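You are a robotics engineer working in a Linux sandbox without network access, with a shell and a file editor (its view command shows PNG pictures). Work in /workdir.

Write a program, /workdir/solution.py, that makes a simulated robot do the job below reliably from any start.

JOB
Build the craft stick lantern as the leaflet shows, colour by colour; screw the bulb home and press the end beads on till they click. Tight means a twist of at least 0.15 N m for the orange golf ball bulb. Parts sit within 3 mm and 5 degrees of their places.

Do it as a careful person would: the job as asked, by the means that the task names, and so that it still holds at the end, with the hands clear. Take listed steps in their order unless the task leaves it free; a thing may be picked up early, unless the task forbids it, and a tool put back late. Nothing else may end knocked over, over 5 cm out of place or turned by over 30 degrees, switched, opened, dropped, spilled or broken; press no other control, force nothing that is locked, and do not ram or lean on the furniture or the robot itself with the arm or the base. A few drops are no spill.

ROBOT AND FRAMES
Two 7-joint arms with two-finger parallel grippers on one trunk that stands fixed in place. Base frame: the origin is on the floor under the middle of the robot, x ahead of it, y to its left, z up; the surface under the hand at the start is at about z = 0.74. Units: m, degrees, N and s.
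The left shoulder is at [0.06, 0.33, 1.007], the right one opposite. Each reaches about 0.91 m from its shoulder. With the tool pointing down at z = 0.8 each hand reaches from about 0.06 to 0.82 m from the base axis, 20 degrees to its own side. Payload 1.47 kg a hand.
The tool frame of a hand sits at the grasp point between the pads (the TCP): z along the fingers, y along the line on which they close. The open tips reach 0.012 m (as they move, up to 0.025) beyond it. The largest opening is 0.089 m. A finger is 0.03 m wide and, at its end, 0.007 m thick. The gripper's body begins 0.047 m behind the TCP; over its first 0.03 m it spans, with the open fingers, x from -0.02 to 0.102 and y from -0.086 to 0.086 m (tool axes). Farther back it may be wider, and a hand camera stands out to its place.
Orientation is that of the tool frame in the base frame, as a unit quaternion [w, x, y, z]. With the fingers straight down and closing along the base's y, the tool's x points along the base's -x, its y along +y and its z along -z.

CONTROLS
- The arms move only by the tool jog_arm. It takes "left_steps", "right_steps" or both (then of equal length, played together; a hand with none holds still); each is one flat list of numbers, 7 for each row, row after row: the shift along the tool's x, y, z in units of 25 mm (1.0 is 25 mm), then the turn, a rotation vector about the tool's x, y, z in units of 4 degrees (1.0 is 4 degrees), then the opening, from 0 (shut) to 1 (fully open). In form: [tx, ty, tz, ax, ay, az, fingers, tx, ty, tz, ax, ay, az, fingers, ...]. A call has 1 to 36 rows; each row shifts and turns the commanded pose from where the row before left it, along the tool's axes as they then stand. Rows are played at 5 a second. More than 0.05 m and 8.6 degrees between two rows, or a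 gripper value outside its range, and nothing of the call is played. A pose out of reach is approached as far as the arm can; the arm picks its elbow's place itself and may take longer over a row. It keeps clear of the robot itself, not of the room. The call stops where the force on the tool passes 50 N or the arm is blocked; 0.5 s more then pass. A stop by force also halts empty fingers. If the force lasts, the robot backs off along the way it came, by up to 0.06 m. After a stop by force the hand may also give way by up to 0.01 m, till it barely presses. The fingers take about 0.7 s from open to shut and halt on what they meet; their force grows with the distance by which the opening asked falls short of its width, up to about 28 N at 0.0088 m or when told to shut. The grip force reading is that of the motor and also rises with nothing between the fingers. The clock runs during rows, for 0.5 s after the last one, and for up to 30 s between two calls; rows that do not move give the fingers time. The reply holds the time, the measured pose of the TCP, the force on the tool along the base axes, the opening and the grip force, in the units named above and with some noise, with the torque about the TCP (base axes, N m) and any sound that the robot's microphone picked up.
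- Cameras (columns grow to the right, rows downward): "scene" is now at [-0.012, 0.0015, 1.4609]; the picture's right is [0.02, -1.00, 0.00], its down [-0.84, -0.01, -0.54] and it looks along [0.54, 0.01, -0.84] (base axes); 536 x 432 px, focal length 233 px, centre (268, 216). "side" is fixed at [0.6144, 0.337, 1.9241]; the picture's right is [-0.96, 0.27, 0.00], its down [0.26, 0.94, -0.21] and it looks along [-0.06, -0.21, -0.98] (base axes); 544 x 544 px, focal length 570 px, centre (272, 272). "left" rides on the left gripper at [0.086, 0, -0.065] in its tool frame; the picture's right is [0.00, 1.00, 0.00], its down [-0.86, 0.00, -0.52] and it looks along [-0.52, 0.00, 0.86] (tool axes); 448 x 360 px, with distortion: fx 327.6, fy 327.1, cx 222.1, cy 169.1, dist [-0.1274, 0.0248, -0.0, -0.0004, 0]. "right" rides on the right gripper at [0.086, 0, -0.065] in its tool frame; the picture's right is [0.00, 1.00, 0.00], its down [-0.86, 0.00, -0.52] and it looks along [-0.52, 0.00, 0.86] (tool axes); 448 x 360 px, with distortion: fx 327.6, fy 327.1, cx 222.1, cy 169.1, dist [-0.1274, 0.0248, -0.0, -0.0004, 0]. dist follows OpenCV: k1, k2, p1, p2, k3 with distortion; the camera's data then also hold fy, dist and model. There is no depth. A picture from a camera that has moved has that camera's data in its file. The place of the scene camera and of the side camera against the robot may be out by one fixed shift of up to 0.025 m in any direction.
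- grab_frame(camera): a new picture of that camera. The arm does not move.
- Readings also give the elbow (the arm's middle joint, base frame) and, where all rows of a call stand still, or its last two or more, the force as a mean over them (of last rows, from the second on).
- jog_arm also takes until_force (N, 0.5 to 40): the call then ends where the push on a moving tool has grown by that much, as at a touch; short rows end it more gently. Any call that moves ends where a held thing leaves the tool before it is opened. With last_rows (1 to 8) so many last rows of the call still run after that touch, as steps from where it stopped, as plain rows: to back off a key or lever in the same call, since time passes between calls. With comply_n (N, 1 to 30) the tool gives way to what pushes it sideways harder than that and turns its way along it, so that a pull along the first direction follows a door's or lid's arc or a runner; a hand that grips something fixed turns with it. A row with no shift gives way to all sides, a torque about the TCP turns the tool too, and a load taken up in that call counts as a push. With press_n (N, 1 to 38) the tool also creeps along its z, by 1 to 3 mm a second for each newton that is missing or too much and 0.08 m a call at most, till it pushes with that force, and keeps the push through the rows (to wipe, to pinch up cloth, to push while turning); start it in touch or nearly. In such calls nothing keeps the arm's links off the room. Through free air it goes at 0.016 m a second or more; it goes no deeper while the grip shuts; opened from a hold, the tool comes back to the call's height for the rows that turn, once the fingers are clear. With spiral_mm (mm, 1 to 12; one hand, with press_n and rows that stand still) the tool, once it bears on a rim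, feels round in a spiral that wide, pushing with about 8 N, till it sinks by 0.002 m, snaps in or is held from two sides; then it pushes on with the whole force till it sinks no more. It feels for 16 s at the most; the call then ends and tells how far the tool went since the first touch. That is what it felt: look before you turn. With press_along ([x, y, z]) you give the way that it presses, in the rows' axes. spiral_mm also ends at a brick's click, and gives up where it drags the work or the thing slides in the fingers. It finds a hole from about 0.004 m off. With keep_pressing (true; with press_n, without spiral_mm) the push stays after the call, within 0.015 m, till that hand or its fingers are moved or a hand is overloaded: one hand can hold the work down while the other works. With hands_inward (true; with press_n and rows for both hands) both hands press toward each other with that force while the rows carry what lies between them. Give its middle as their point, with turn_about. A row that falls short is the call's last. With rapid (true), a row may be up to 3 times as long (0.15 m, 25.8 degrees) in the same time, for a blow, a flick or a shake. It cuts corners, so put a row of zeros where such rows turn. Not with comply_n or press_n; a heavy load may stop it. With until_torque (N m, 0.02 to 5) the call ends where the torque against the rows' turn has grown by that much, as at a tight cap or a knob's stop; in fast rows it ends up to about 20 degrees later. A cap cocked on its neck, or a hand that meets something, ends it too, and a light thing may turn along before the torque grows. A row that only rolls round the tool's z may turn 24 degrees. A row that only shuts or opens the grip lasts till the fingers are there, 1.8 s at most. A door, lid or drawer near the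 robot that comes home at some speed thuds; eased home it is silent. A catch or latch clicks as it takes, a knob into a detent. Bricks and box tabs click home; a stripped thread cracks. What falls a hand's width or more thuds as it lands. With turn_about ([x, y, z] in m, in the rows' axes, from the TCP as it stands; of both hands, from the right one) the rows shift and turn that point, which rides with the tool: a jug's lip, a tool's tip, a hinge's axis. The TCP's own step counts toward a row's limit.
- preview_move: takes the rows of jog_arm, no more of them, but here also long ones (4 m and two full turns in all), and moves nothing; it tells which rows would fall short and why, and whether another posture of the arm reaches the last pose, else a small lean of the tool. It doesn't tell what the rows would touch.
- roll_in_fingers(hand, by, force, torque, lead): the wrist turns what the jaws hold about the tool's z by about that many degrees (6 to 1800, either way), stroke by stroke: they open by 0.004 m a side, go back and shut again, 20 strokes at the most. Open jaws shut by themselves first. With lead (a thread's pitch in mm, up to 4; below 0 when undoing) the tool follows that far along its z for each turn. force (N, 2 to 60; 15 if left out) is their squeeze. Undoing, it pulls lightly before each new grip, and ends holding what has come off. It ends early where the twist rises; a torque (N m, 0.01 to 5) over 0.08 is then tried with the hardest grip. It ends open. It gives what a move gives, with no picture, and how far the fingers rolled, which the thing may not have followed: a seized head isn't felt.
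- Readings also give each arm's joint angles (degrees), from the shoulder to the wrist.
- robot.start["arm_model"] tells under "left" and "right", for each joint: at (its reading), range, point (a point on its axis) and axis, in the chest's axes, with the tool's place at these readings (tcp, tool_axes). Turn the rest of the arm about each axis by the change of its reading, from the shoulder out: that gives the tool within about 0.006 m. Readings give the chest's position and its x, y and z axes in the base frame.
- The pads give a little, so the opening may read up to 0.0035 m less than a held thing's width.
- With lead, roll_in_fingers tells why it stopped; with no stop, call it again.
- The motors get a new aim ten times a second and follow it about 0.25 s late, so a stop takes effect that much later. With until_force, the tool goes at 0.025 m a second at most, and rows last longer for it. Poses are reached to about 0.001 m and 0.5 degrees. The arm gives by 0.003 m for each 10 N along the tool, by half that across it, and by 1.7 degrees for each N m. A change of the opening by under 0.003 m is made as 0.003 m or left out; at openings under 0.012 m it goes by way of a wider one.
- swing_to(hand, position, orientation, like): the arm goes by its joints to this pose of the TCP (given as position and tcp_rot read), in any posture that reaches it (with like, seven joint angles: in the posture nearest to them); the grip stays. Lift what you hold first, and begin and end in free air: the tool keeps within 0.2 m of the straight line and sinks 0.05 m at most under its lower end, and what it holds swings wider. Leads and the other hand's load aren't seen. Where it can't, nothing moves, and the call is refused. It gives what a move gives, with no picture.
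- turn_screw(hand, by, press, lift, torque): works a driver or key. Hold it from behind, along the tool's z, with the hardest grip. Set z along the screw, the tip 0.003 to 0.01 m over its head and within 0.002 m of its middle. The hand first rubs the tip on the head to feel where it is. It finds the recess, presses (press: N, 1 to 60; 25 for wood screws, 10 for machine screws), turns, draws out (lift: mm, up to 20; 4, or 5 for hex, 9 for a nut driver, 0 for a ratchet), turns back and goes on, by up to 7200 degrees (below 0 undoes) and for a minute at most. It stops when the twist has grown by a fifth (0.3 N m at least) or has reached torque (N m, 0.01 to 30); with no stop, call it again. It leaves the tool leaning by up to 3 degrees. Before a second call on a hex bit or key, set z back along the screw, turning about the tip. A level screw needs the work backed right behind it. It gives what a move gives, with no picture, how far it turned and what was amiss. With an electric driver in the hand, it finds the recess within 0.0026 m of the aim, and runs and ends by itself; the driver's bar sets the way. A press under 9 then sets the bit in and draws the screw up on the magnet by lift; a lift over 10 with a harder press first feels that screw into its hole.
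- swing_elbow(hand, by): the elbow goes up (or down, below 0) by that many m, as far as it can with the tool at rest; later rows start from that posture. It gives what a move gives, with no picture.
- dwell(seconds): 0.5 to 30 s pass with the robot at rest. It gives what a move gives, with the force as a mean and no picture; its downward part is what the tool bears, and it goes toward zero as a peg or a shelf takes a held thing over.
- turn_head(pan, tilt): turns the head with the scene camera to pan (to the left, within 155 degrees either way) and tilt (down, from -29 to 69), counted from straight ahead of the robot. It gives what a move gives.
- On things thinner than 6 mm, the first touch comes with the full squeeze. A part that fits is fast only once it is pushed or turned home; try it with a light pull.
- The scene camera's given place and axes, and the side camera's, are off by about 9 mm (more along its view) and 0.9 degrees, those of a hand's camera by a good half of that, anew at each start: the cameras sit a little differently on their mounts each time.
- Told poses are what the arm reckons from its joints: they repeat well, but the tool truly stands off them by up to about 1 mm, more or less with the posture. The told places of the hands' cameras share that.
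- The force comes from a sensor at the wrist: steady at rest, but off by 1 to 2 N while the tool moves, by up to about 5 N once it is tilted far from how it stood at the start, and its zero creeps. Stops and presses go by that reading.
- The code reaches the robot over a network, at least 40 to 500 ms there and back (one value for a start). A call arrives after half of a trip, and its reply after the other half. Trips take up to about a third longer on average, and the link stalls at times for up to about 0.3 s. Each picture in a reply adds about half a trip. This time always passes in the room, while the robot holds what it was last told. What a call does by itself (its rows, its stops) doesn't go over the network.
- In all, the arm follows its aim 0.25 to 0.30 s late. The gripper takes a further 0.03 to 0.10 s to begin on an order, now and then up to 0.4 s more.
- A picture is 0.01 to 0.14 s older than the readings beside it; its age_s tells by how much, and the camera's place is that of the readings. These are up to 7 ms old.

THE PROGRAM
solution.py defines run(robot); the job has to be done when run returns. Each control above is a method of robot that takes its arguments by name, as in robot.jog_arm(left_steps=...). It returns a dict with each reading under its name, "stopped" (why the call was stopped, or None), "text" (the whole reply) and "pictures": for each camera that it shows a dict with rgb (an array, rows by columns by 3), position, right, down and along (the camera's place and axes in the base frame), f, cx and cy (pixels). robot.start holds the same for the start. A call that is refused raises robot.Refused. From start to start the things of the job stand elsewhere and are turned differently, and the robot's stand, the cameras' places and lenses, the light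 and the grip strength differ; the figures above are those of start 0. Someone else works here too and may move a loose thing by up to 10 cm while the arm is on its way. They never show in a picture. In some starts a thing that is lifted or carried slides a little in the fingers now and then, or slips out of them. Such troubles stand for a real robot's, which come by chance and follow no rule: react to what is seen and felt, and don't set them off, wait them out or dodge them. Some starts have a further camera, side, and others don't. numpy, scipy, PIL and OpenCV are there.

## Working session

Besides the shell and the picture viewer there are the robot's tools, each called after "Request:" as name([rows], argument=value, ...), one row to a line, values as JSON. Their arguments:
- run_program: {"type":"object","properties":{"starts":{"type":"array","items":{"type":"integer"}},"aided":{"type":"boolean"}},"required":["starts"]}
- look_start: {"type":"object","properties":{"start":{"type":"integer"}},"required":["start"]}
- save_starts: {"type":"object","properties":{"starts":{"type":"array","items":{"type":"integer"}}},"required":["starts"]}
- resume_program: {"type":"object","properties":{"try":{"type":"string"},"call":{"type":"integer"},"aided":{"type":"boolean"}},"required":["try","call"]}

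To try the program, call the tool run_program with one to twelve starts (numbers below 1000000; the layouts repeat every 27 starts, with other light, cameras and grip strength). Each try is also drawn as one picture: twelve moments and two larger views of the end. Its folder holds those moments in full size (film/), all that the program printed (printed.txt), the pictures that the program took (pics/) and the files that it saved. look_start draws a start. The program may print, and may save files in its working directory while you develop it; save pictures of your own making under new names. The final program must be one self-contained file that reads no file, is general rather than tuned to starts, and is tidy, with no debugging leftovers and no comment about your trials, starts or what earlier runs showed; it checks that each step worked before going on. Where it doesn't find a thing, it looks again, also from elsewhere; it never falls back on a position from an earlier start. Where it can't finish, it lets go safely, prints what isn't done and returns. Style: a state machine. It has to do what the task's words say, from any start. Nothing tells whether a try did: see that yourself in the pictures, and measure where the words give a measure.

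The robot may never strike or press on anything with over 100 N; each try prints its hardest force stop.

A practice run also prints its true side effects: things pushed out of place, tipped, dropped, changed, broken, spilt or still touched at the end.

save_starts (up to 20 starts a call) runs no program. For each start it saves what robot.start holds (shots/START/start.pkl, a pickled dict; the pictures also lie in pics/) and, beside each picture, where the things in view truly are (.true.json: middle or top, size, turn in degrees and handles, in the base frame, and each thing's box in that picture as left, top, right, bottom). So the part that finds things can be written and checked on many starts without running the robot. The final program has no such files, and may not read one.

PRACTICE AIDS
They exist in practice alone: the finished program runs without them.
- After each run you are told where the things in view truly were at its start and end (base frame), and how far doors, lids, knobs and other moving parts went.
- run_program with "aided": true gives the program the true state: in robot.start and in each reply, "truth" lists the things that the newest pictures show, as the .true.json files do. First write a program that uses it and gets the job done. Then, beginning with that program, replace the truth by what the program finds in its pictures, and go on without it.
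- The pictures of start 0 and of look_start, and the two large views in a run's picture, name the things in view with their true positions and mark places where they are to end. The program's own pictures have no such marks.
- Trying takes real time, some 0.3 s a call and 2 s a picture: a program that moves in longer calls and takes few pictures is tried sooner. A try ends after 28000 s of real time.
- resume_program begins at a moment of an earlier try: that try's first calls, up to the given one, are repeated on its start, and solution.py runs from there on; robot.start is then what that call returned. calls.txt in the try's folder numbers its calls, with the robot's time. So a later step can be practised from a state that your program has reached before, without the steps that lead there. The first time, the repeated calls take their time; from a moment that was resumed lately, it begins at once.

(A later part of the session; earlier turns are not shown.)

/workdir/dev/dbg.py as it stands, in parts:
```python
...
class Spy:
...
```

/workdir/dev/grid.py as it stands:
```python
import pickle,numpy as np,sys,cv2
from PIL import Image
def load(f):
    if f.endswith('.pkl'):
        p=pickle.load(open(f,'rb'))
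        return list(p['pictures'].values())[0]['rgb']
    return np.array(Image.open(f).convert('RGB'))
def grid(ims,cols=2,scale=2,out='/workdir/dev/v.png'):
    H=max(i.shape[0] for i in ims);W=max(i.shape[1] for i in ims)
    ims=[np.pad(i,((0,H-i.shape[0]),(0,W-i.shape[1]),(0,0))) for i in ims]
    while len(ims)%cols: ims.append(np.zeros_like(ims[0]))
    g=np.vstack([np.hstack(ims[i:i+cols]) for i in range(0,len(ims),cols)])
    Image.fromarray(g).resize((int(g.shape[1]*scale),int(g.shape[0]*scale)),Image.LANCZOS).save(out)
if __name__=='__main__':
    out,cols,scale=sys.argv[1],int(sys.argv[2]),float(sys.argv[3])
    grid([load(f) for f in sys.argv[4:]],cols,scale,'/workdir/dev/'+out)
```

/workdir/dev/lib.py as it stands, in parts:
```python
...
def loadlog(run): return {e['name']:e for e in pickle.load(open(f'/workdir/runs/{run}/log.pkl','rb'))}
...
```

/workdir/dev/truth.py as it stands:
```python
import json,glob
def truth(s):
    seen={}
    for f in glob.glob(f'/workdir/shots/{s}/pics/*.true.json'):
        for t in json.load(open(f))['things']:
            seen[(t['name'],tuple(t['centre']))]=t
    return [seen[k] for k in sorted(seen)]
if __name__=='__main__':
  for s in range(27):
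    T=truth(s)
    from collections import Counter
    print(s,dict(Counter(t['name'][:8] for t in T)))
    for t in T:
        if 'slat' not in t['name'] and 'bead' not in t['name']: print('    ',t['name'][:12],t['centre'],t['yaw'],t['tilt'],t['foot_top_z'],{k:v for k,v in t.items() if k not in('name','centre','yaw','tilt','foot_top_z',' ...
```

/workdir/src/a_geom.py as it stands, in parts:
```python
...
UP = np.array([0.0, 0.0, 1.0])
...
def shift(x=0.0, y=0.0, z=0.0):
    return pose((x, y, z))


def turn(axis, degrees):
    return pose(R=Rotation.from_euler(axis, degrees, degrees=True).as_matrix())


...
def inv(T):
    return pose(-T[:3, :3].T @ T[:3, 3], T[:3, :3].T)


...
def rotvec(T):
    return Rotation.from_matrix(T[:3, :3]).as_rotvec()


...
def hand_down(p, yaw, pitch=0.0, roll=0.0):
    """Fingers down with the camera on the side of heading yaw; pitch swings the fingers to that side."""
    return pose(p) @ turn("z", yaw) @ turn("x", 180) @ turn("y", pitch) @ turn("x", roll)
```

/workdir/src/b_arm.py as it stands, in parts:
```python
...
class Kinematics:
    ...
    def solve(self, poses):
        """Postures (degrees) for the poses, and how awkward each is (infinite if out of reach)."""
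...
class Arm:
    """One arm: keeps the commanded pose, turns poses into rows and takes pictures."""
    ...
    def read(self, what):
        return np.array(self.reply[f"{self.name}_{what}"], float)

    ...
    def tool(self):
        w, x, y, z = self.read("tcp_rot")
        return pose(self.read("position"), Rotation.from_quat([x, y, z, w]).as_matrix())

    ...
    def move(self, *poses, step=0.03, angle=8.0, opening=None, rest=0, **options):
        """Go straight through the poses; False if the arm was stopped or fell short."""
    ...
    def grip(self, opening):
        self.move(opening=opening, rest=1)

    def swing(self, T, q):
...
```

```bash
cd /workdir && cut -c1-420 runs/008_start1/trace.txt | tail -14; python3 dev/grid.py v.png 3 1.2 runs/008_start1/pics/0[0-9][1-9]_right.png runs/008_start1/pics/010_right.png 2>/dev/null || python3 dev/grid.py v.png 3 1.2 $(ls runs/008_start1/pics/*_right.png | tail -n +2)
```

```text
4 swing_to {} t=9.8 r p[0.4001, -0.4198, 1.0797] q[-0.002, 0.708, -0.706, 0.001] F[0.2, 0.0, 0.3] T[0.0, 0.03, 0.0] g 0.0889 0.0 J[-15.2, -24.7, 0.2, 122.4, 0.3, 82.2, 74.8]
5 swing_to {} t=12.2 r p[0.6364, -0.3265, 0.9202] q[-0.001, 1.0, 0.002, -0.001] F[0.4, -0.3, 0.5] T[0.03, 0.05, 0.01] g 0.0889 0.1 J[-0.4, 22.7, 0.9, 95.0, -0.3, 62.5, 0.3]
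6 jog_arm {'right_steps': 6} t=14.1 r p[0.6356, -0.3269, 0.799] q[-0.001, 1.0, 0.001, -0.002] F[0.0, 0.0, 0.1] T[-0.02, 0.02, 0.0] g 0.0648 0.0 J[-0.4, 32.0, 0.8, 101.9, -0.4, 46.2, 0.4]
7 grab_frame {'camera': 'right'}
8 jog_arm {'right_steps': 1} t=16.5 r p[0.6357, -0.327, 0.7999] q[-0.001, 1.0, 0.001, -0.001] F[0.3, 0.3, 0.1] T[-0.05, 0.04, 0.0] g 0.0444 16.1 J[-0.4, 31.9, 0.8, 101.9, -0.4, 46.3, 0.4]
9 jog_arm {'right_steps': 22} t=21.7 r p[0.4992, 0.0029, 0.8845] q[-0.001, 1.0, 0.002, -0.001] F[0.3, 0.1, 0.2] T[-0.01, 0.05, 0.0] g 0.0444 15.9 J[24.9, 20.7, 13.7, 104.8, -5.6, 55.2, 40.8]
10 grab_frame {'camera': 'right'}
11 jog_arm {'right_steps': 12, 'until_force': 4} t=24.6 r p[0.4985, 0.0034, 0.8546] q[-0.001, 1.0, 0.001, -0.001] F[-0.1, 0.0, 0.9] T[-0.01, -0.02, 0.01] g 0.0444 16.4 J[25.2, 23.0, 13.3, 106.6, -6.5, 51.1, 41.4] STOP stopped in row 10 (right hand): the force on the tool changed by as much as was asked; the commanded pose now lies on the row's line, as far along as the tool got | stopped in row 10 (right hand): the f
12 grab_frame {'camera': 'right'}
13 roll_in_fingers {'by': 1080, 'lead': 3.6, 'torque': 0.2} t=83.8 r p[0.4993, 0.0032, 0.8488] q[0.002, 0.859, 0.511, -0.006] F[0.1, 0.1, 0.1] T[0.0, 0.02, -0.01] g 0.0644 0.1 J[19.1, 24.8, 20.3, 105.9, -11.0, 51.9, -16.9] STOP the twist at the wrist rose to the torque asked for | fingers rolled: 712.0 | strokes: 7 | stopped: the twist at the wrist rose to the torque asked for
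14 grab_frame {'camera': 'right'}
15 jog_arm {'right_steps': 2} t=85.4 r p[0.4993, 0.0032, 0.8488] q[0.002, 0.859, 0.511, -0.006] F[0.2, 0.1, 0.1] T[-0.02, 0.03, -0.01] g 0.0703 0.0 J[19.1, 24.8, 20.3, 105.9, -11.0, 51.9, -16.9]
16 jog_arm {'right_steps': 9} t=87.9 r p[0.4986, 0.0031, 0.9803] q[0.001, 1.0, 0.002, 0.001] F[0.3, 0.3, 0.3] T[-0.05, 0.04, -0.01] g 0.0703 0.0 J[25.5, 15.5, 13.5, 95.7, -3.9, 69.3, 39.7]
17 grab_frame {'camera': 'right'}
```

View /workdir/dev/v.png

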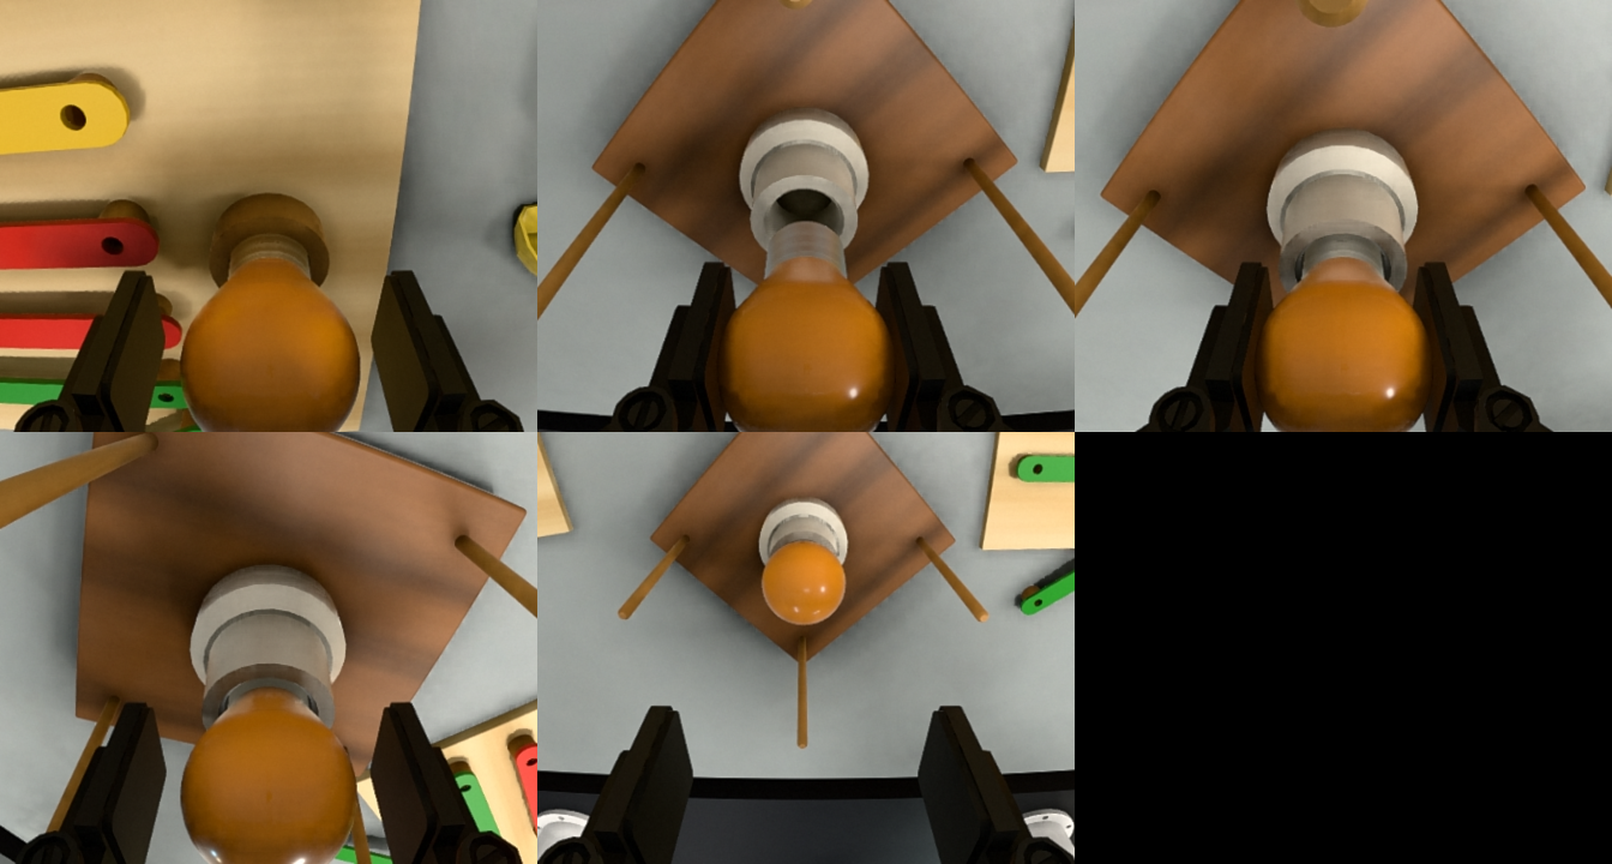

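```bash
cd /workdir && cat > dev/exp3.py <<'E'
def run(robot):
    robot = Spy(robot)
    a = Arm(robot,'right')
    a.opening=0.064
    a.move(rest=3); print('zero', a.read('wrist_torque'))
    a.grip(0.0)
    a.move(rest=3); print('grip', a.read('wrist_torque'), a.read('grip_force'), a.gap)
    for i in range(14):
        a.move(a.aim @ turn('z', 3), rest=3)
        r = robot.grab_frame(camera='right')
        t = {x['name']:x for x in r['truth']}
        print(3*(i+1), a.read('wrist_torque'), [(k[:6], t[k]['yaw'], t[k]['centre']) for k in t if 'bulb' in k or 'base' in k], a.reply.get('sound'))
    a.move(opening=0.07, rest=3)
    a.move(shift(z=0.1) @ a.aim)
E
cat src/a_geom.py src/b_arm.py dev/dbg.py dev/exp3.py > solution.py; cat runs/008_start1/calls.txt | tail -8 | cut -c1-200
```

```text
10 21.8 s grab_frame
11 24.6 s jog_arm
12 24.8 s grab_frame
13 83.8 s roll_in_fingers
14 84.0 s grab_frame
15 85.4 s jog_arm
16 87.9 s jog_arm
17 88.1 s grab_frame
```

Request:
resume_program(try="008_start1", call=13, aided=true)

```text
start 1: the program ran to its end; ended at 119 s after 33 calls; force stops 0; side effects: none; picture: runs/009_start1/film.png
truly, at the start (base frame, m): lantern base middle [0.499, 0.003, 0.813], turned 136.0 degrees; green slat middle [0.592, 0.35, 0.756], turned -84.0 degrees; green slat middle [0.482, -0.245, 0.752], turned 130.0 degrees; yellow slat middle [0.506, 0.34, 0.756], turned -84.0 degrees; yellow slat middle [0.744, 0.287, 0.756], turned -83.0 degrees; red slat middle [0.642, -0.217, 0.756], turned -87.0 degrees; red slat middle [0.635, 0.355, 0.756], turned -84.0 degrees; green slat middle [0.555, -0.222, 0.756], turned -87.0 degrees; green slat middle [0.549, 0.345, 0.756], turned -84.0 degrees; yellow slat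 middle [0.627, 0.233, 0.756], turned 6.0 degrees; yellow slat middle [0.685, -0.215, 0.756], turned -87.0 degrees; red slat middle [0.678, 0.36, 0.756], turned -84.0 degrees; red slat middle [0.599, -0.219, 0.756], turned -87.0 degrees; handle frame middle [0.772, 0.049, 0.773], turned -96.0 degrees; orange golf ball bulb middle [0.636, -0.327, 0.785], turned 93.0 degrees; blue end bead middle [0.734, -0.15, 0.757], turned 87.0 degrees
truly, at the end (base frame, m): lantern base middle [0.5, 0.003, 0.813], turned 116.0 degrees; green slat middle [0.592, 0.35, 0.756], turned -84.0 degrees; green slat middle [0.482, -0.245, 0.752], turned 130.0 degrees; yellow slat middle [0.506, 0.34, 0.756], turned -84.0 degrees; yellow slat middle [0.744, 0.287, 0.756], turned -83.0 degrees; red slat middle [0.642, -0.217, 0.756], turned -87.0 degrees; red slat middle [0.635, 0.355, 0.756], turned -84.0 degrees; green slat middle [0.555, -0.222, 0.756], turned -87.0 degrees; green slat middle [0.549, 0.345, 0.756], turned -84.0 degrees; yellow slat middle [0.627, 0.233, 0.756], turned 6.0 degrees; yellow slat middle [0.685, -0.215, 0.756], turned -87.0 degrees; red slat middle [0.678, 0.36, 0.756], turned -84.0 degrees; red slat middle [0.599, -0.219, 0.756], turned -87.0 degrees; handle frame middle [0.772, 0.049, 0.773], turned -96.0 degrees; orange golf ball bulb middle [0.5, 0.003, 0.833], turned 73.0 degrees; blue end bead middle [0.734, -0.15, 0.757], turned 87.0 degrees
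zero [0.   0.02 0.  ]
grip [0.   0.02 0.  ] 26.9 0.0441
3 [-0.02  0.09  0.26] [('lanter', 135.0, [0.499, 0.003, 0.813]), ('orange', 100.0, [0.499, 0.003, 0.833])] None
6 [-0.03  0.02  0.26] [('lanter', 135.0, [0.499, 0.003, 0.813]), ('orange', 96.0, [0.499, 0.003, 0.833])] None
9 [-0.01  0.04  0.26] [('lanter', 135.0, [0.499, 0.003, 0.813]), ('orange', 94.0, [0.499, 0.003, 0.833])] None
12 [-0.08  0.05  0.78] [('lanter', 134.0, [0.499, 0.003, 0.813]), ('orange', 92.0, [0.499, 0.003, 0.833])] None
15 [-0.03  0.02  0.71] [('lanter', 132.0, [0.499, 0.003, 0.813]), ('orange', 89.0, [0.499, 0.003, 0.833])] None
18 [-0.08  0.04  0.56] [('lanter', 130.0, [0.499, 0.003, 0.813]), ('orange', 87.0, [0.499, 0.003, 0.833])] None
21 [-0.02  0.03  0.77] [('lanter', 128.0, [0.499, 0.003, 0.813]), ('orange', 85.0, [0.499, 0.003, 0.833])] None
24 [-0.07  0.05  0.62] [('lanter', 126.0, [0.499, 0.003, 0.813]), ('orange', 83.0, [0.499, 0.003, 0.833])] None
27 [0.04 0.12 0.72] [('lanter', 125.0, [0.499, 0.003, 0.813]), ('orange', 82.0, [0.499, 0.003, 0.833])] None
30 [-0.05  0.06  0.65] [('lanter', 125.0, [0.499, 0.003, 0.813]), ('orange', 82.0, [0.499, 0.003, 0.833])] None
33 [-0.04  0.01  0.45] [('lanter', 124.0, [0.499, 0.003, 0.813]), ('orange', 82.0, [0.499, 0.003, 0.833])] None
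36 [-0.09  0.06  0.22] [('lanter', 122.0, [0.499, 0.003, 0.813]), ('orange', 79.0, [0.499, 0.003, 0.833])] None
39 [-0.01  0.03  0.18] [('lanter', 119.0, [0.5, 0.003, 0.813]), ('orange', 76.0, [0.5, 0.003, 0.833])] None
42 [0.02 0.01 0.23] [('lanter', 116.0, [0.5, 0.003, 0.813]), ('orange', 73.0, [0.5, 0.003, 0.833])] None
```

```bash
cd /workdir
cat > dev/exp4.py <<'E'
def run(robot):
    robot = Spy(robot)
    a = Arm(robot,'right')
    log=[]
    def goto(a, T):
        q, c = a.kin.solve([T])
        a.swing(T, q[0])
    def snap(name):
        r = robot.grab_frame(camera=a.name)
        log.append(dict(name=name, hand=a.name, pic=r['pictures'][a.name], tool=a.tool, aim=a.aim, gap=a.gap, truth=r.get('truth')))
        pickle.dump(log, open('log.pkl','wb'))
        return [(x['name'][:5],x['centre'],x['yaw'],x['tilt']) for x in r['truth'] if 'base' in x['name'] or 'slat' in x['name'] and x['centre'][2]>0.765]
    a.opening=0.032
    goto(a, hand_down((0.555,-0.222,0.90), -87))
    a.move(rest=1); snap('pre')
    a.move(hand_down((0.555,-0.222,0.781), -87), rest=1); snap('at')
    a.grip(0.0); snap('gripped')
    c=np.array([0.499,0.003,0])
    T=hand_down(c+0.06*np.array([-.7071,-.7071,0])+UP*0.925,-44.7)
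    a.move(hand_down((0.555,-0.222,0.96), -87), shift(z=0.035)@T, rest=1); snap('high')
    a.move(T, rest=1); print(snap('above'))
    for dx,dy in ((0,0),(0,1),(0,-1),(0,2),(0,-2),(0,3),(0,-3),(2,0),(-2,0),(3,0),(-3,0)):
        U=T@shift(dx/1000,dy/1000)
        a.move(shift(z=0.006)@U, U, rest=1)
        s=snap(f'a{dx}{dy}')
        ok=a.move(shift(z=-0.028)@U, step=0.004, until_force=3, rest=2)
        print(dx,dy,ok,a.tool[:3,3],a.read('contact_force'),a.read('wrist_torque'),snap(f'b{dx}{dy}'))
        a.move(U)
    a.move(T, rest=1)
    ok=a.move(shift(z=-0.082)@T, step=0.005, until_force=4, rest=2)
    print(ok,a.tool[:3,3],snap('down'))
    a.move(opening=0.028, rest=3); print(snap('open'))
    a.move(shift(z=0.04)@T, rest=1); print(snap('after'))
E
cat src/a_geom.py src/b_arm.py dev/dbg.py dev/exp4.py > solution.py
```

```text
(no output)
```

Request:
resume_program(try="008_start1", call=16, aided=true)

```text
start 1: the program ran to its end; ended at 162 s after 73 calls; force stops 0; side effects: none; picture: runs/010_start1/film.png
truly, at the start (base frame, m): lantern base middle [0.499, 0.003, 0.813], turned 136.0 degrees; green slat middle [0.592, 0.35, 0.756], turned -84.0 degrees; green slat middle [0.482, -0.245, 0.752], turned 130.0 degrees; yellow slat middle [0.506, 0.34, 0.756], turned -84.0 degrees; yellow slat middle [0.744, 0.287, 0.756], turned -83.0 degrees; red slat middle [0.642, -0.217, 0.756], turned -87.0 degrees; red slat middle [0.635, 0.355, 0.756], turned -84.0 degrees; green slat middle [0.555, -0.222, 0.756], turned -87.0 degrees; green slat middle [0.549, 0.345, 0.756], turned -84.0 degrees; yellow slat middle [0.627, 0.233, 0.756], turned 6.0 degrees; yellow slat middle [0.685, -0.215, 0.756], turned -87.0 degrees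; red slat middle [0.678, 0.36, 0.756], turned -84.0 degrees; red slat middle [0.599, -0.219, 0.756], turned -87.0 degrees; handle frame middle [0.772, 0.049, 0.773], turned -96.0 degrees; orange golf ball bulb middle [0.636, -0.327, 0.785], turned 93.0 degrees; blue end bead middle [0.734, -0.15, 0.757], turned 87.0 degrees
truly, at the end (base frame, m): lantern base middle [0.498, 0.003, 0.813], turned 135.0 degrees; green slat middle [0.592, 0.35, 0.756], turned -84.0 degrees; green slat middle [0.482, -0.245, 0.752], turned 130.0 degrees; yellow slat middle [0.506, 0.34, 0.756], turned -84.0 degrees; yellow slat middle [0.744, 0.287, 0.756], turned -83.0 degrees; red slat middle [0.642, -0.217, 0.756], turned -87.0 degrees; red slat middle [0.635, 0.355, 0.756], turned -84.0 degrees; green slat middle [0.456, -0.04, 0.776], turned -45.0 degrees; green slat middle [0.549, 0.345, 0.756], turned -84.0 degrees; yellow slat middle [0.627, 0.233, 0.756], turned 6.0 degrees; yellow slat middle [0.685, -0.215, 0.756], turned -87.0 degrees; red slat middle [0.678, 0.36, 0.756], turned -84.0 degrees; red slat middle [0.599, -0.219, 0.756], turned -87.0 degrees; handle frame middle [0.772, 0.049, 0.773], turned -96.0 degrees; orange golf ball bulb middle [0.498, 0.003, 0.833], turned 102.0 degrees; blue end bead middle [0.734, -0.15, 0.757], turned 87.0 degrees
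[('lante', [0.499, 0.003, 0.813], 135.0, 0), ('green', [0.456, -0.04, 0.899], -45.0, 0)]
0 0 True [ 0.4568 -0.0392  0.8964] [0.5 0.4 0. ] [-0.02  0.02 -0.02] [('lante', [0.499, 0.003, 0.813], 135.0, 0), ('green', [0.456, -0.039, 0.871], -45.0, 0)]
0 1 False [ 0.4562 -0.0398  0.9066] [0.6 0.1 0.1] [-0.02  0.01 -0.02] [('lante', [0.499, 0.003, 0.813], 135.0, 0), ('green', [0.456, -0.039, 0.881], -45.0, 1)]
0 -1 True [ 0.4568 -0.0396  0.8969] [ 0.4 -0.2 -0.1] [ 0.04  0.06 -0.07] [('lante', [0.498, 0.003, 0.813], 135.0, 0), ('green', [0.456, -0.039, 0.871], -44.0, 0)]
0 2 False [ 0.4553 -0.041   0.9173] [1.2 0.8 0.2] [ 0.04  0.03 -0.08] [('lante', [0.498, 0.003, 0.813], 135.0, 0), ('green', [0.454, -0.041, 0.892], -44.0, 0)]
0 -2 False [ 0.4574 -0.0386  0.9163] [0. 0. 0.] [-0.05  0.05  0.03] [('lante', [0.498, 0.003, 0.813], 135.0, 0), ('green', [0.457, -0.038, 0.891], -45.0, 0)]
0 3 False [ 0.4558 -0.0403  0.9126] [ 0.6  0.7 -0.3] [-0.06  0.02 -0.03] [('lante', [0.498, 0.003, 0.813], 135.0, 0), ('green', [0.455, -0.04, 0.887], -45.0, 1)]
0 -3 False [ 0.4572 -0.0379  0.917 ] [ 0.2 -0.2  0. ] [-0.01  0.07  0.02] [('lante', [0.498, 0.003, 0.813], 135.0, 0), ('green', [0.456, -0.038, 0.891], -45.0, 1)]
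2 0 False [ 0.4585 -0.0408  0.9168] [-0.4  0.4  0.1] [-0.04  0.02 -0.02] [('lante', [0.498, 0.003, 0.813], 135.0, 0), ('green', [0.458, -0.04, 0.891], -45.0, 1)]
-2 0 False [ 0.4558 -0.0389  0.9158] [ 1.3 -1.3  0.4] [-0.07  0.09  0.04] [('lante', [0.498, 0.003, 0.813], 135.0, 0), ('green', [0.455, -0.039, 0.89], -45.0, 0)]
3 0 False [ 0.4578 -0.0412  0.9163] [-0.2  0.   0.1] [-0.01  0.05 -0.01] [('lante', [0.498, 0.003, 0.813], 135.0, 0), ('green', [0.457, -0.041, 0.891], -45.0, 0)]
-3 0 False [ 0.4555 -0.0365  0.9185] [0.  0.4 0.3] [-0.08  0.02  0.  ] [('lante', [0.498, 0.003, 0.813], 135.0, 0), ('green', [0.455, -0.036, 0.893], -45.0, 1)]
True [ 0.4558 -0.0402  0.8439] [('lante', [0.498, 0.003, 0.813], 135.0, 0), ('green', [0.455, -0.04, 0.818], -45.0, 0)]
[('lante', [0.498, 0.003, 0.813], 135.0, 0), ('green', [0.456, -0.04, 0.776], -45.0, 0)]
[('lante', [0.498, 0.003, 0.813], 135.0, 0), ('green', [0.456, -0.04, 0.776], -45.0, 0)]
```

```bash
cd /workdir && python3 - <<'E'
exec(open('dev/lib.py').read())
L=loadlog('010_start1')
print(list(L))
grid([L[k]['pic']['rgb'] for k in ('pre','at','gripped','high','above','b00','down','open','after')],3,1.2)
for t in L['after']['truth']: 
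    if 'base' in t['name'] or t['centre'][2]>0.77: print(t)
E
```

```text
['pre', 'at', 'gripped', 'high', 'above', 'a00', 'b00', 'a01', 'b01', 'a0-1', 'b0-1', 'a02', 'b02', 'a0-2', 'b0-2', 'a03', 'b03', 'a0-3', 'b0-3', 'a20', 'b20', 'a-20', 'b-20', 'a30', 'b30', 'a-30', 'b-30', 'down', 'open', 'after']
{'name': 'lantern base', 'centre': [0.498, 0.003, 0.813], 'size': [0.16, 0.16, 0.145], 'yaw': 135.0, 'tilt': 0, 'foot_top_z': [0.74, 0.885]}
{'name': 'green slat', 'centre': [0.456, -0.04, 0.776], 'size': [0.148, 0.018, 0.015], 'yaw': -45.0, 'tilt': 0, 'foot_top_z': [0.768, 0.783]}
{'name': 'handle frame', 'centre': [0.772, 0.049, 0.773], 'size': [0.148, 0.15, 0.05], 'yaw': -96.0, 'tilt': 0, 'foot_top_z': [0.748, 0.798]}
{'name': 'orange golf ball bulb', 'centre': [0.498, 0.003, 0.833], 'size': [0.045, 0.045, 0.074], 'yaw': 102.0, 'tilt': 0, 'foot_top_z': [0.796, 0.87]}
```

View /workdir/dev/v.png

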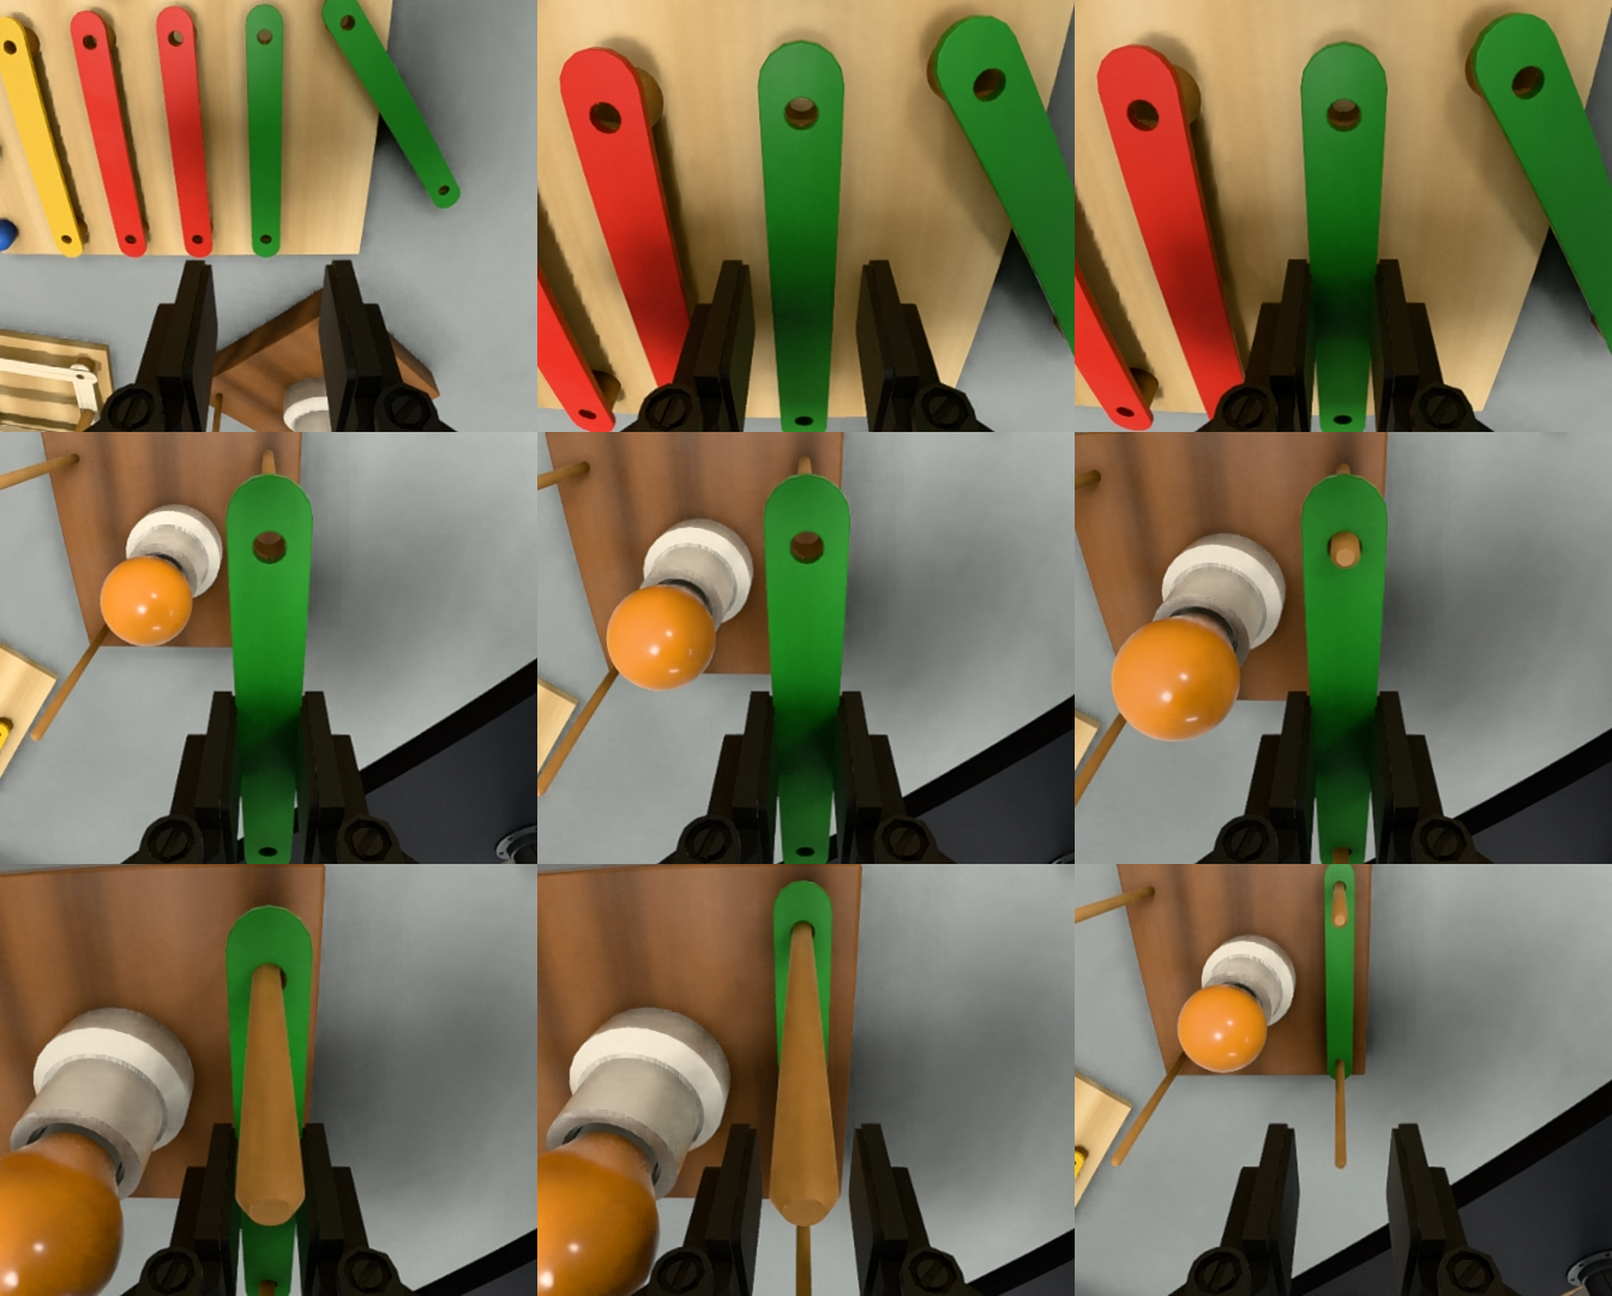

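```bash
cd /workdir && python3 - <<'E'
exec(open('dev/lib.py').read())
L=loadlog('010_start1')
for k,e in L.items():
    D=inv(e['aim'])@e['tool']
    print(k,(D[:3,3]*1000).round(2),np.degrees(rotvec(D)).round(2), 'z',e['tool'][2,3], e['gap'])
E
grep -n "until_force" runs/010_start1/trace.txt | cut -c1-260 | head -5; python3 - <<'E'
import pickle
s=pickle.load(open('/workdir/shots/1/start.pkl','rb')); print(s['right_tcp_rot'], s['right_position'], s['right_joint angles']); print(s['text'][:1500])
E
```

```text
pre [-0.08 -0.3   0.1 ] [-0.09  0.24  0.25] z 0.8999 0.0325
at [ 0.11 -0.09  0.1 ] [-0.17  0.32  0.25] z 0.7809 0.0325
gripped [-0.39 -0.22 -0.4 ] [-0.08  0.08  0.08] z 0.7814 0.0178
high [-0.28 -0.32  0.4 ] [0.26 0.02 0.07] z 0.9596 0.0178
above [0.21 0.6  0.  ] [0.26 0.02 0.22] z 0.925 0.0178
a00 [0.21 0.18 0.2 ] [0.26 0.02 0.22] z 0.9248 0.0178
b00 [ 0.   -0.32  0.6 ] [0.26 0.02 0.22] z 0.8964 0.0178
a01 [-0.01  0.24  0.  ] [0.26 0.02 0.22] z 0.925 0.0178
b01 [0. 0. 0.] [0. 0. 0.] z 0.9066 0.0178
a0-1 [0.36 0.33 0.1 ] [-0.55 -0.14 -0.65] z 0.9249 0.0178
b0-1 [0.28 0.96 0.1 ] [-0.55 -0.14 -0.54] z 0.8969 0.0178
a02 [0.2  0.16 0.2 ] [-0.55 -0.14 -0.65] z 0.9248 0.0178
b02 [0. 0. 0.] [0. 0. 0.] z 0.9173 0.0178
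a0-2 [0.01 0.55 0.1 ] [-0.21  0.09 -0.03] z 0.9249 0.0178
b0-2 [0. 0. 0.] [0. 0. 0.] z 0.9163 0.0178
a03 [-0.3  -0.49 -0.2 ] [ 0.04  0.11 -0.03] z 0.9252 0.0178
b03 [0. 0. 0.] [0. 0. 0.] z 0.9126 0.0178
a0-3 [-0.63  1.47 -0.6 ] [-0.06  0.15 -0.03] z 0.9256 0.0178
b0-3 [0. 0. 0.] [0. 0. 0.] z 0.917 0.0178
a20 [ 0.55 -0.16 -0.7 ] [ 0.27 -0.24 -0.03] z 0.9257 0.0178
b20 [0. 0. 0.] [0. 0. 0.] z 0.9168 0.0178
a-20 [-0.34  0.59 -0.1 ] [ 0.04  0.11 -0.03] z 0.9251 0.0178
b-20 [0. 0. 0.] [0. 0. 0.] z 0.9158 0.0178
a30 [-0.45 -0.16  0.1 ] [-0.19 -0.17 -0.14] z 0.9249 0.0178
b30 [0. 0. 0.] [0. 0. 0.] z 0.9163 0.0178
a-30 [-0.04 -0.83  0.1 ] [ 0.42 -0.17 -0.14] z 0.9249 0.0178
b-30 [0. 0. 0.] [0. 0. 0.] z 0.9185 0.0178
down [-0.01  1.09 -0.9 ] [-0.26 -0.02  0.33] z 0.8439 0.0178
open [-0.36  1.45 -0.6 ] [-0.26 -0.02  0.33] z 0.8436 0.0276
after [-0.36  1.16 -1.3 ] [-0.11  0.04  0.33] z 0.9663 0.0276
14:14 jog_arm {'right_steps': 9, 'until_force': 3} t=104.8 r p[0.4568, -0.0392, 0.8964] q[-0.002, 0.924, -0.382, 0.001] F[0.5, 0.4, 0.0] T[-0.02, 0.02, -0.02] g 0.0178 26.3 J[24.9, 8.7, 11.7, 118.7, -2.2, 52.6, 82.7]
19:19 jog_arm {'right_steps': 9, 'until_force': 3} t=109.8 r p[0.4562, -0.0398, 0.9066] q[-0.004, 0.923, -0.384, 0.002] F[0.6, 0.1, 0.1] T[-0.02, 0.01, -0.02] g 0.0178 26.4 J[24.8, 7.6, 11.8, 118.4, -1.9, 53.7, 82.7] STOP stopped in row 7 (right hand): the for
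24:24 jog_arm {'right_steps': 9, 'until_force': 3} t=115.2 r p[0.4568, -0.0396, 0.8969] q[0.004, 0.927, -0.376, -0.003] F[0.4, -0.2, -0.1] T[0.04, 0.06, -0.07] g 0.0178 26.5 J[24.8, 9.2, 11.8, 117.8, -2.2, 53.8, 82.1]
29:29 jog_arm {'right_steps': 9, 'until_force': 3} t=119.5 r p[0.4553, -0.041, 0.9173] q[0.003, 0.927, -0.376, -0.003] F[1.2, 0.8, 0.2] T[0.04, 0.03, -0.08] g 0.0178 26.7 J[24.6, 7.3, 11.9, 116.7, -1.6, 56.7, 81.6] STOP stopped in row 4 (right hand): the force
34:34 jog_arm {'right_steps': 9, 'until_force': 3} t=123.9 r p[0.4574, -0.0386, 0.9163] q[0.002, 0.925, -0.38, 0.0] F[0.0, 0.0, 0.0] T[-0.05, 0.05, 0.03] g 0.0178 27.3 J[24.8, 7.7, 11.9, 116.5, -2.0, 56.2, 82.5] STOP stopped in row 4 (right hand): the force on
[0.001, 0.0, 1.0, 0.0] [0.4575, -0.6598, 1.0148] [-36.8, 7.5, -3.1, 100.1, 0.5, 72.4, 139.9]
time_s: 0.0
left_position: [0.3668, 0.1372, 1.0899]
left_tcp_rot: [0.0, -0.001, 1.0, 0.0]
left_contact_force: [0.0, 0.0, 0.0]
left_wrist_torque: [0.0, 0.0, 0.0]
left_finger_gap: 0.0889
left_grip_force: 0.0
left_joint angles: [61.2, -24.6, -22.6, 118.6, -9.3, 84.4, -138.6]
left_elbow: [0.04, 0.4079, 1.294]
right_position: [0.4575, -0.6598, 1.0148]
right_tcp_rot: [0.001, 0.0, 1.0, 0.0]
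right_contact_force: [0.0, 0.0, 0.0]
right_wrist_torque: [0.0, 0.0, 0.0]
right_finger_gap: 0.0889
right_grip_force: 0.1
right_joint angles: [-36.8, 7.5, -3.1, 100.1, 0.5, 72.4, 139.9]
right_elbow: [0.1311, -0.3862, 1.291]
chest position: [0.0, -0.0001, 1.007]
chest axes: [[1.0, 0.0004, 0.0], [-0.0004, 1.0, 0.0], [0.0, 0.0, 1.0]]
head pan, tilt: [5.5, 51.9]
```

```bash
cd /workdir && cat > dev/exp5.py <<'E'
def run(robot):
    robot = Spy(robot)
    a = Arm(robot,'right')
    def goto(a, T):
        q, c = a.kin.solve([T])
        a.swing(T, q[0])
    def err(T):
        D=inv(T)@a.tool
        return np.concatenate([D[:3,3]*1000, np.degrees(rotvec(D))]).round(2)
    out=open('out.txt','w')
    T=a.aim.copy(); T[2,3]=max(T[2,3],1.06); a.move(T)
    for p,yaw in (((0.46,-0.2,1.0),-45),((0.62,-0.1,1.0),60)):
        T=hand_down(p,yaw)
        goto(a, shift(z=0.04)@T)
        print('rest',file=out)
        a.move(T)
        for i in range(4):
            print(err(T),file=out); a.move(rest=1)
        print('steps down 2mm',file=out)
        for i in range(10):
            a.move(shift(z=-0.002)@a.aim); print(err(a.aim),a.read('joint angles'),file=out)
        print('repeat',file=out)
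        for i in range(5):
            a.move(shift(z=0.012)@T, T, step=0.006); print(err(T),file=out)
        print('feedback',file=out)
        for i in range(6):
            U=a.aim@inv(a.tool)@T
            a.move(shift(z=0.012)@U, U, step=0.006); print(err(T),file=out)
        print('feedback no dither',file=out)
        T=T@shift(0.001,-0.001)@turn('z',0.5)
        for i in range(6):
            U=a.aim@inv(a.tool)@T
            a.move(U); print(err(T),file=out)
        print('lateral 0.3mm with 2mm descent',file=out)
        for i in range(8):
            a.move(a.aim@shift(0,0.0003,0.002)); print(err(a.aim),file=out)
    out.close()
E
cat src/a_geom.py src/b_arm.py dev/dbg.py dev/exp5.py > solution.py
```

```text
(no output)
```

Request:
run_program(starts=[1,3], aided=true)

```text
start 1: the program ran to its end; ended at 98 s after 83 calls; force stops 0; side effects: none; picture: runs/011_start1/film.png
truly, at the start (base frame, m): lantern base middle [0.499, 0.003, 0.813], turned 136.0 degrees; green slat middle [0.592, 0.35, 0.756], turned -84.0 degrees; green slat middle [0.482, -0.245, 0.752], turned 130.0 degrees; yellow slat middle [0.506, 0.34, 0.756], turned -84.0 degrees; yellow slat middle [0.744, 0.287, 0.756], turned -83.0 degrees; red slat middle [0.642, -0.217, 0.756], turned -87.0 degrees; red slat middle [0.635, 0.355, 0.756], turned -84.0 degrees; green slat middle [0.555, -0.222, 0.756], turned -87.0 degrees; green slat middle [0.549, 0.345, 0.756], turned -84.0 degrees; yellow slat middle [0.627, 0.233, 0.756], turned 6.0 degrees; yellow slat middle [0.685, -0.215, 0.756], turned -87.0 degrees; red slat middle [0.678, 0.36, 0.756], turned -84.0 degrees; red slat middle [0.599, -0.219, 0.756], turned -87.0 degrees; handle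 frame middle [0.772, 0.049, 0.773], turned -96.0 degrees; orange golf ball bulb middle [0.636, -0.327, 0.785], turned 93.0 degrees; blue end bead middle [0.734, -0.15, 0.757], turned 87.0 degrees
truly, at the end (base frame, m): lantern base middle [0.499, 0.003, 0.813], turned 136.0 degrees; green slat middle [0.592, 0.35, 0.756], turned -84.0 degrees; green slat middle [0.482, -0.245, 0.752], turned 130.0 degrees; yellow slat middle [0.506, 0.34, 0.756], turned -84.0 degrees; yellow slat middle [0.744, 0.287, 0.756], turned -83.0 degrees; red slat middle [0.642, -0.217, 0.756], turned -87.0 degrees; red slat middle [0.635, 0.355, 0.756], turned -84.0 degrees; green slat middle [0.555, -0.222, 0.756], turned -87.0 degrees; green slat middle [0.549, 0.345, 0.756], turned -84.0 degrees; yellow slat middle [0.627, 0.233, 0.756], turned 6.0 degrees; yellow slat middle [0.685, -0.215, 0.756], turned -87.0 degrees; red slat middle [0.678, 0.36, 0.756], turned -84.0 degrees; red slat middle [0.599, -0.219, 0.756], turned -87.0 degrees; handle frame middle [0.772, 0.049, 0.773], turned -96.0 degrees; orange golf ball bulb middle [0.636, -0.327, 0.785], turned 93.0 degrees; blue end bead middle [0.734, -0.15, 0.757], turned 87.0 degrees

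start 3: the program ran to its end; ended at 89 s after 83 calls; force stops 0; side effects: none; picture: runs/011_start3/film.png
truly, at the start (base frame, m): lantern base middle [0.55, -0.041, 0.813], turned -176.0 degrees; green slat middle [0.6, 0.275, 0.756], turned -88.0 degrees; green slat middle [0.369, -0.323, 0.748], turned 47.0 degrees; yellow slat middle [0.491, 0.2, 0.752], turned -98.0 degrees; yellow slat middle [0.73, 0.279, 0.756], turned -88.0 degrees; red slat middle [0.642, -0.34, 0.756], turned -90.0 degrees; red slat middle [0.643, 0.276, 0.756], turned -88.0 degrees; green slat middle [0.508, -0.331, 0.756], turned 89.0 degrees; green slat middle [0.557, 0.273, 0.756], turned -88.0 degrees; yellow slat middle [0.626, 0.155, 0.756], turned 2.0 degrees; yellow slat middle [0.685, -0.34, 0.756], turned -90.0 degrees; red slat middle [0.686, 0.277, 0.756], turned -88.0 degrees; red slat middle [0.599, -0.34, 0.756], turned -90.0 degrees; handle frame middle [0.833, -0.026, 0.769], turned 172.0 degrees; orange golf ball bulb middle [0.63, -0.45, 0.785], turned 90.0 degrees; blue end bead middle [0.728, -0.285, 0.757], turned 90.0 degrees
truly, at the end (base frame, m): lantern base middle [0.55, -0.041, 0.813], turned -176.0 degrees; green slat middle [0.6, 0.275, 0.756], turned -88.0 degrees; green slat middle [0.369, -0.323, 0.748], turned 47.0 degrees; yellow slat middle [0.491, 0.2, 0.752], turned -98.0 degrees; yellow slat middle [0.73, 0.279, 0.756], turned -88.0 degrees; red slat middle [0.642, -0.34, 0.756], turned -90.0 degrees; red slat middle [0.643, 0.276, 0.756], turned -88.0 degrees; green slat middle [0.508, -0.331, 0.756], turned 89.0 degrees; green slat middle [0.557, 0.273, 0.756], turned -88.0 degrees; yellow slat middle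 [0.626, 0.155, 0.756], turned 2.0 degrees; yellow slat middle [0.685, -0.34, 0.756], turned -90.0 degrees; red slat middle [0.686, 0.277, 0.756], turned -88.0 degrees; red slat middle [0.599, -0.34, 0.756], turned -90.0 degrees; handle frame middle [0.833, -0.026, 0.769], turned 172.0 degrees; orange golf ball bulb middle [0.63, -0.45, 0.785], turned 90.0 degrees; blue end bead middle [0.728, -0.285, 0.757], turned 90.0 degrees
```

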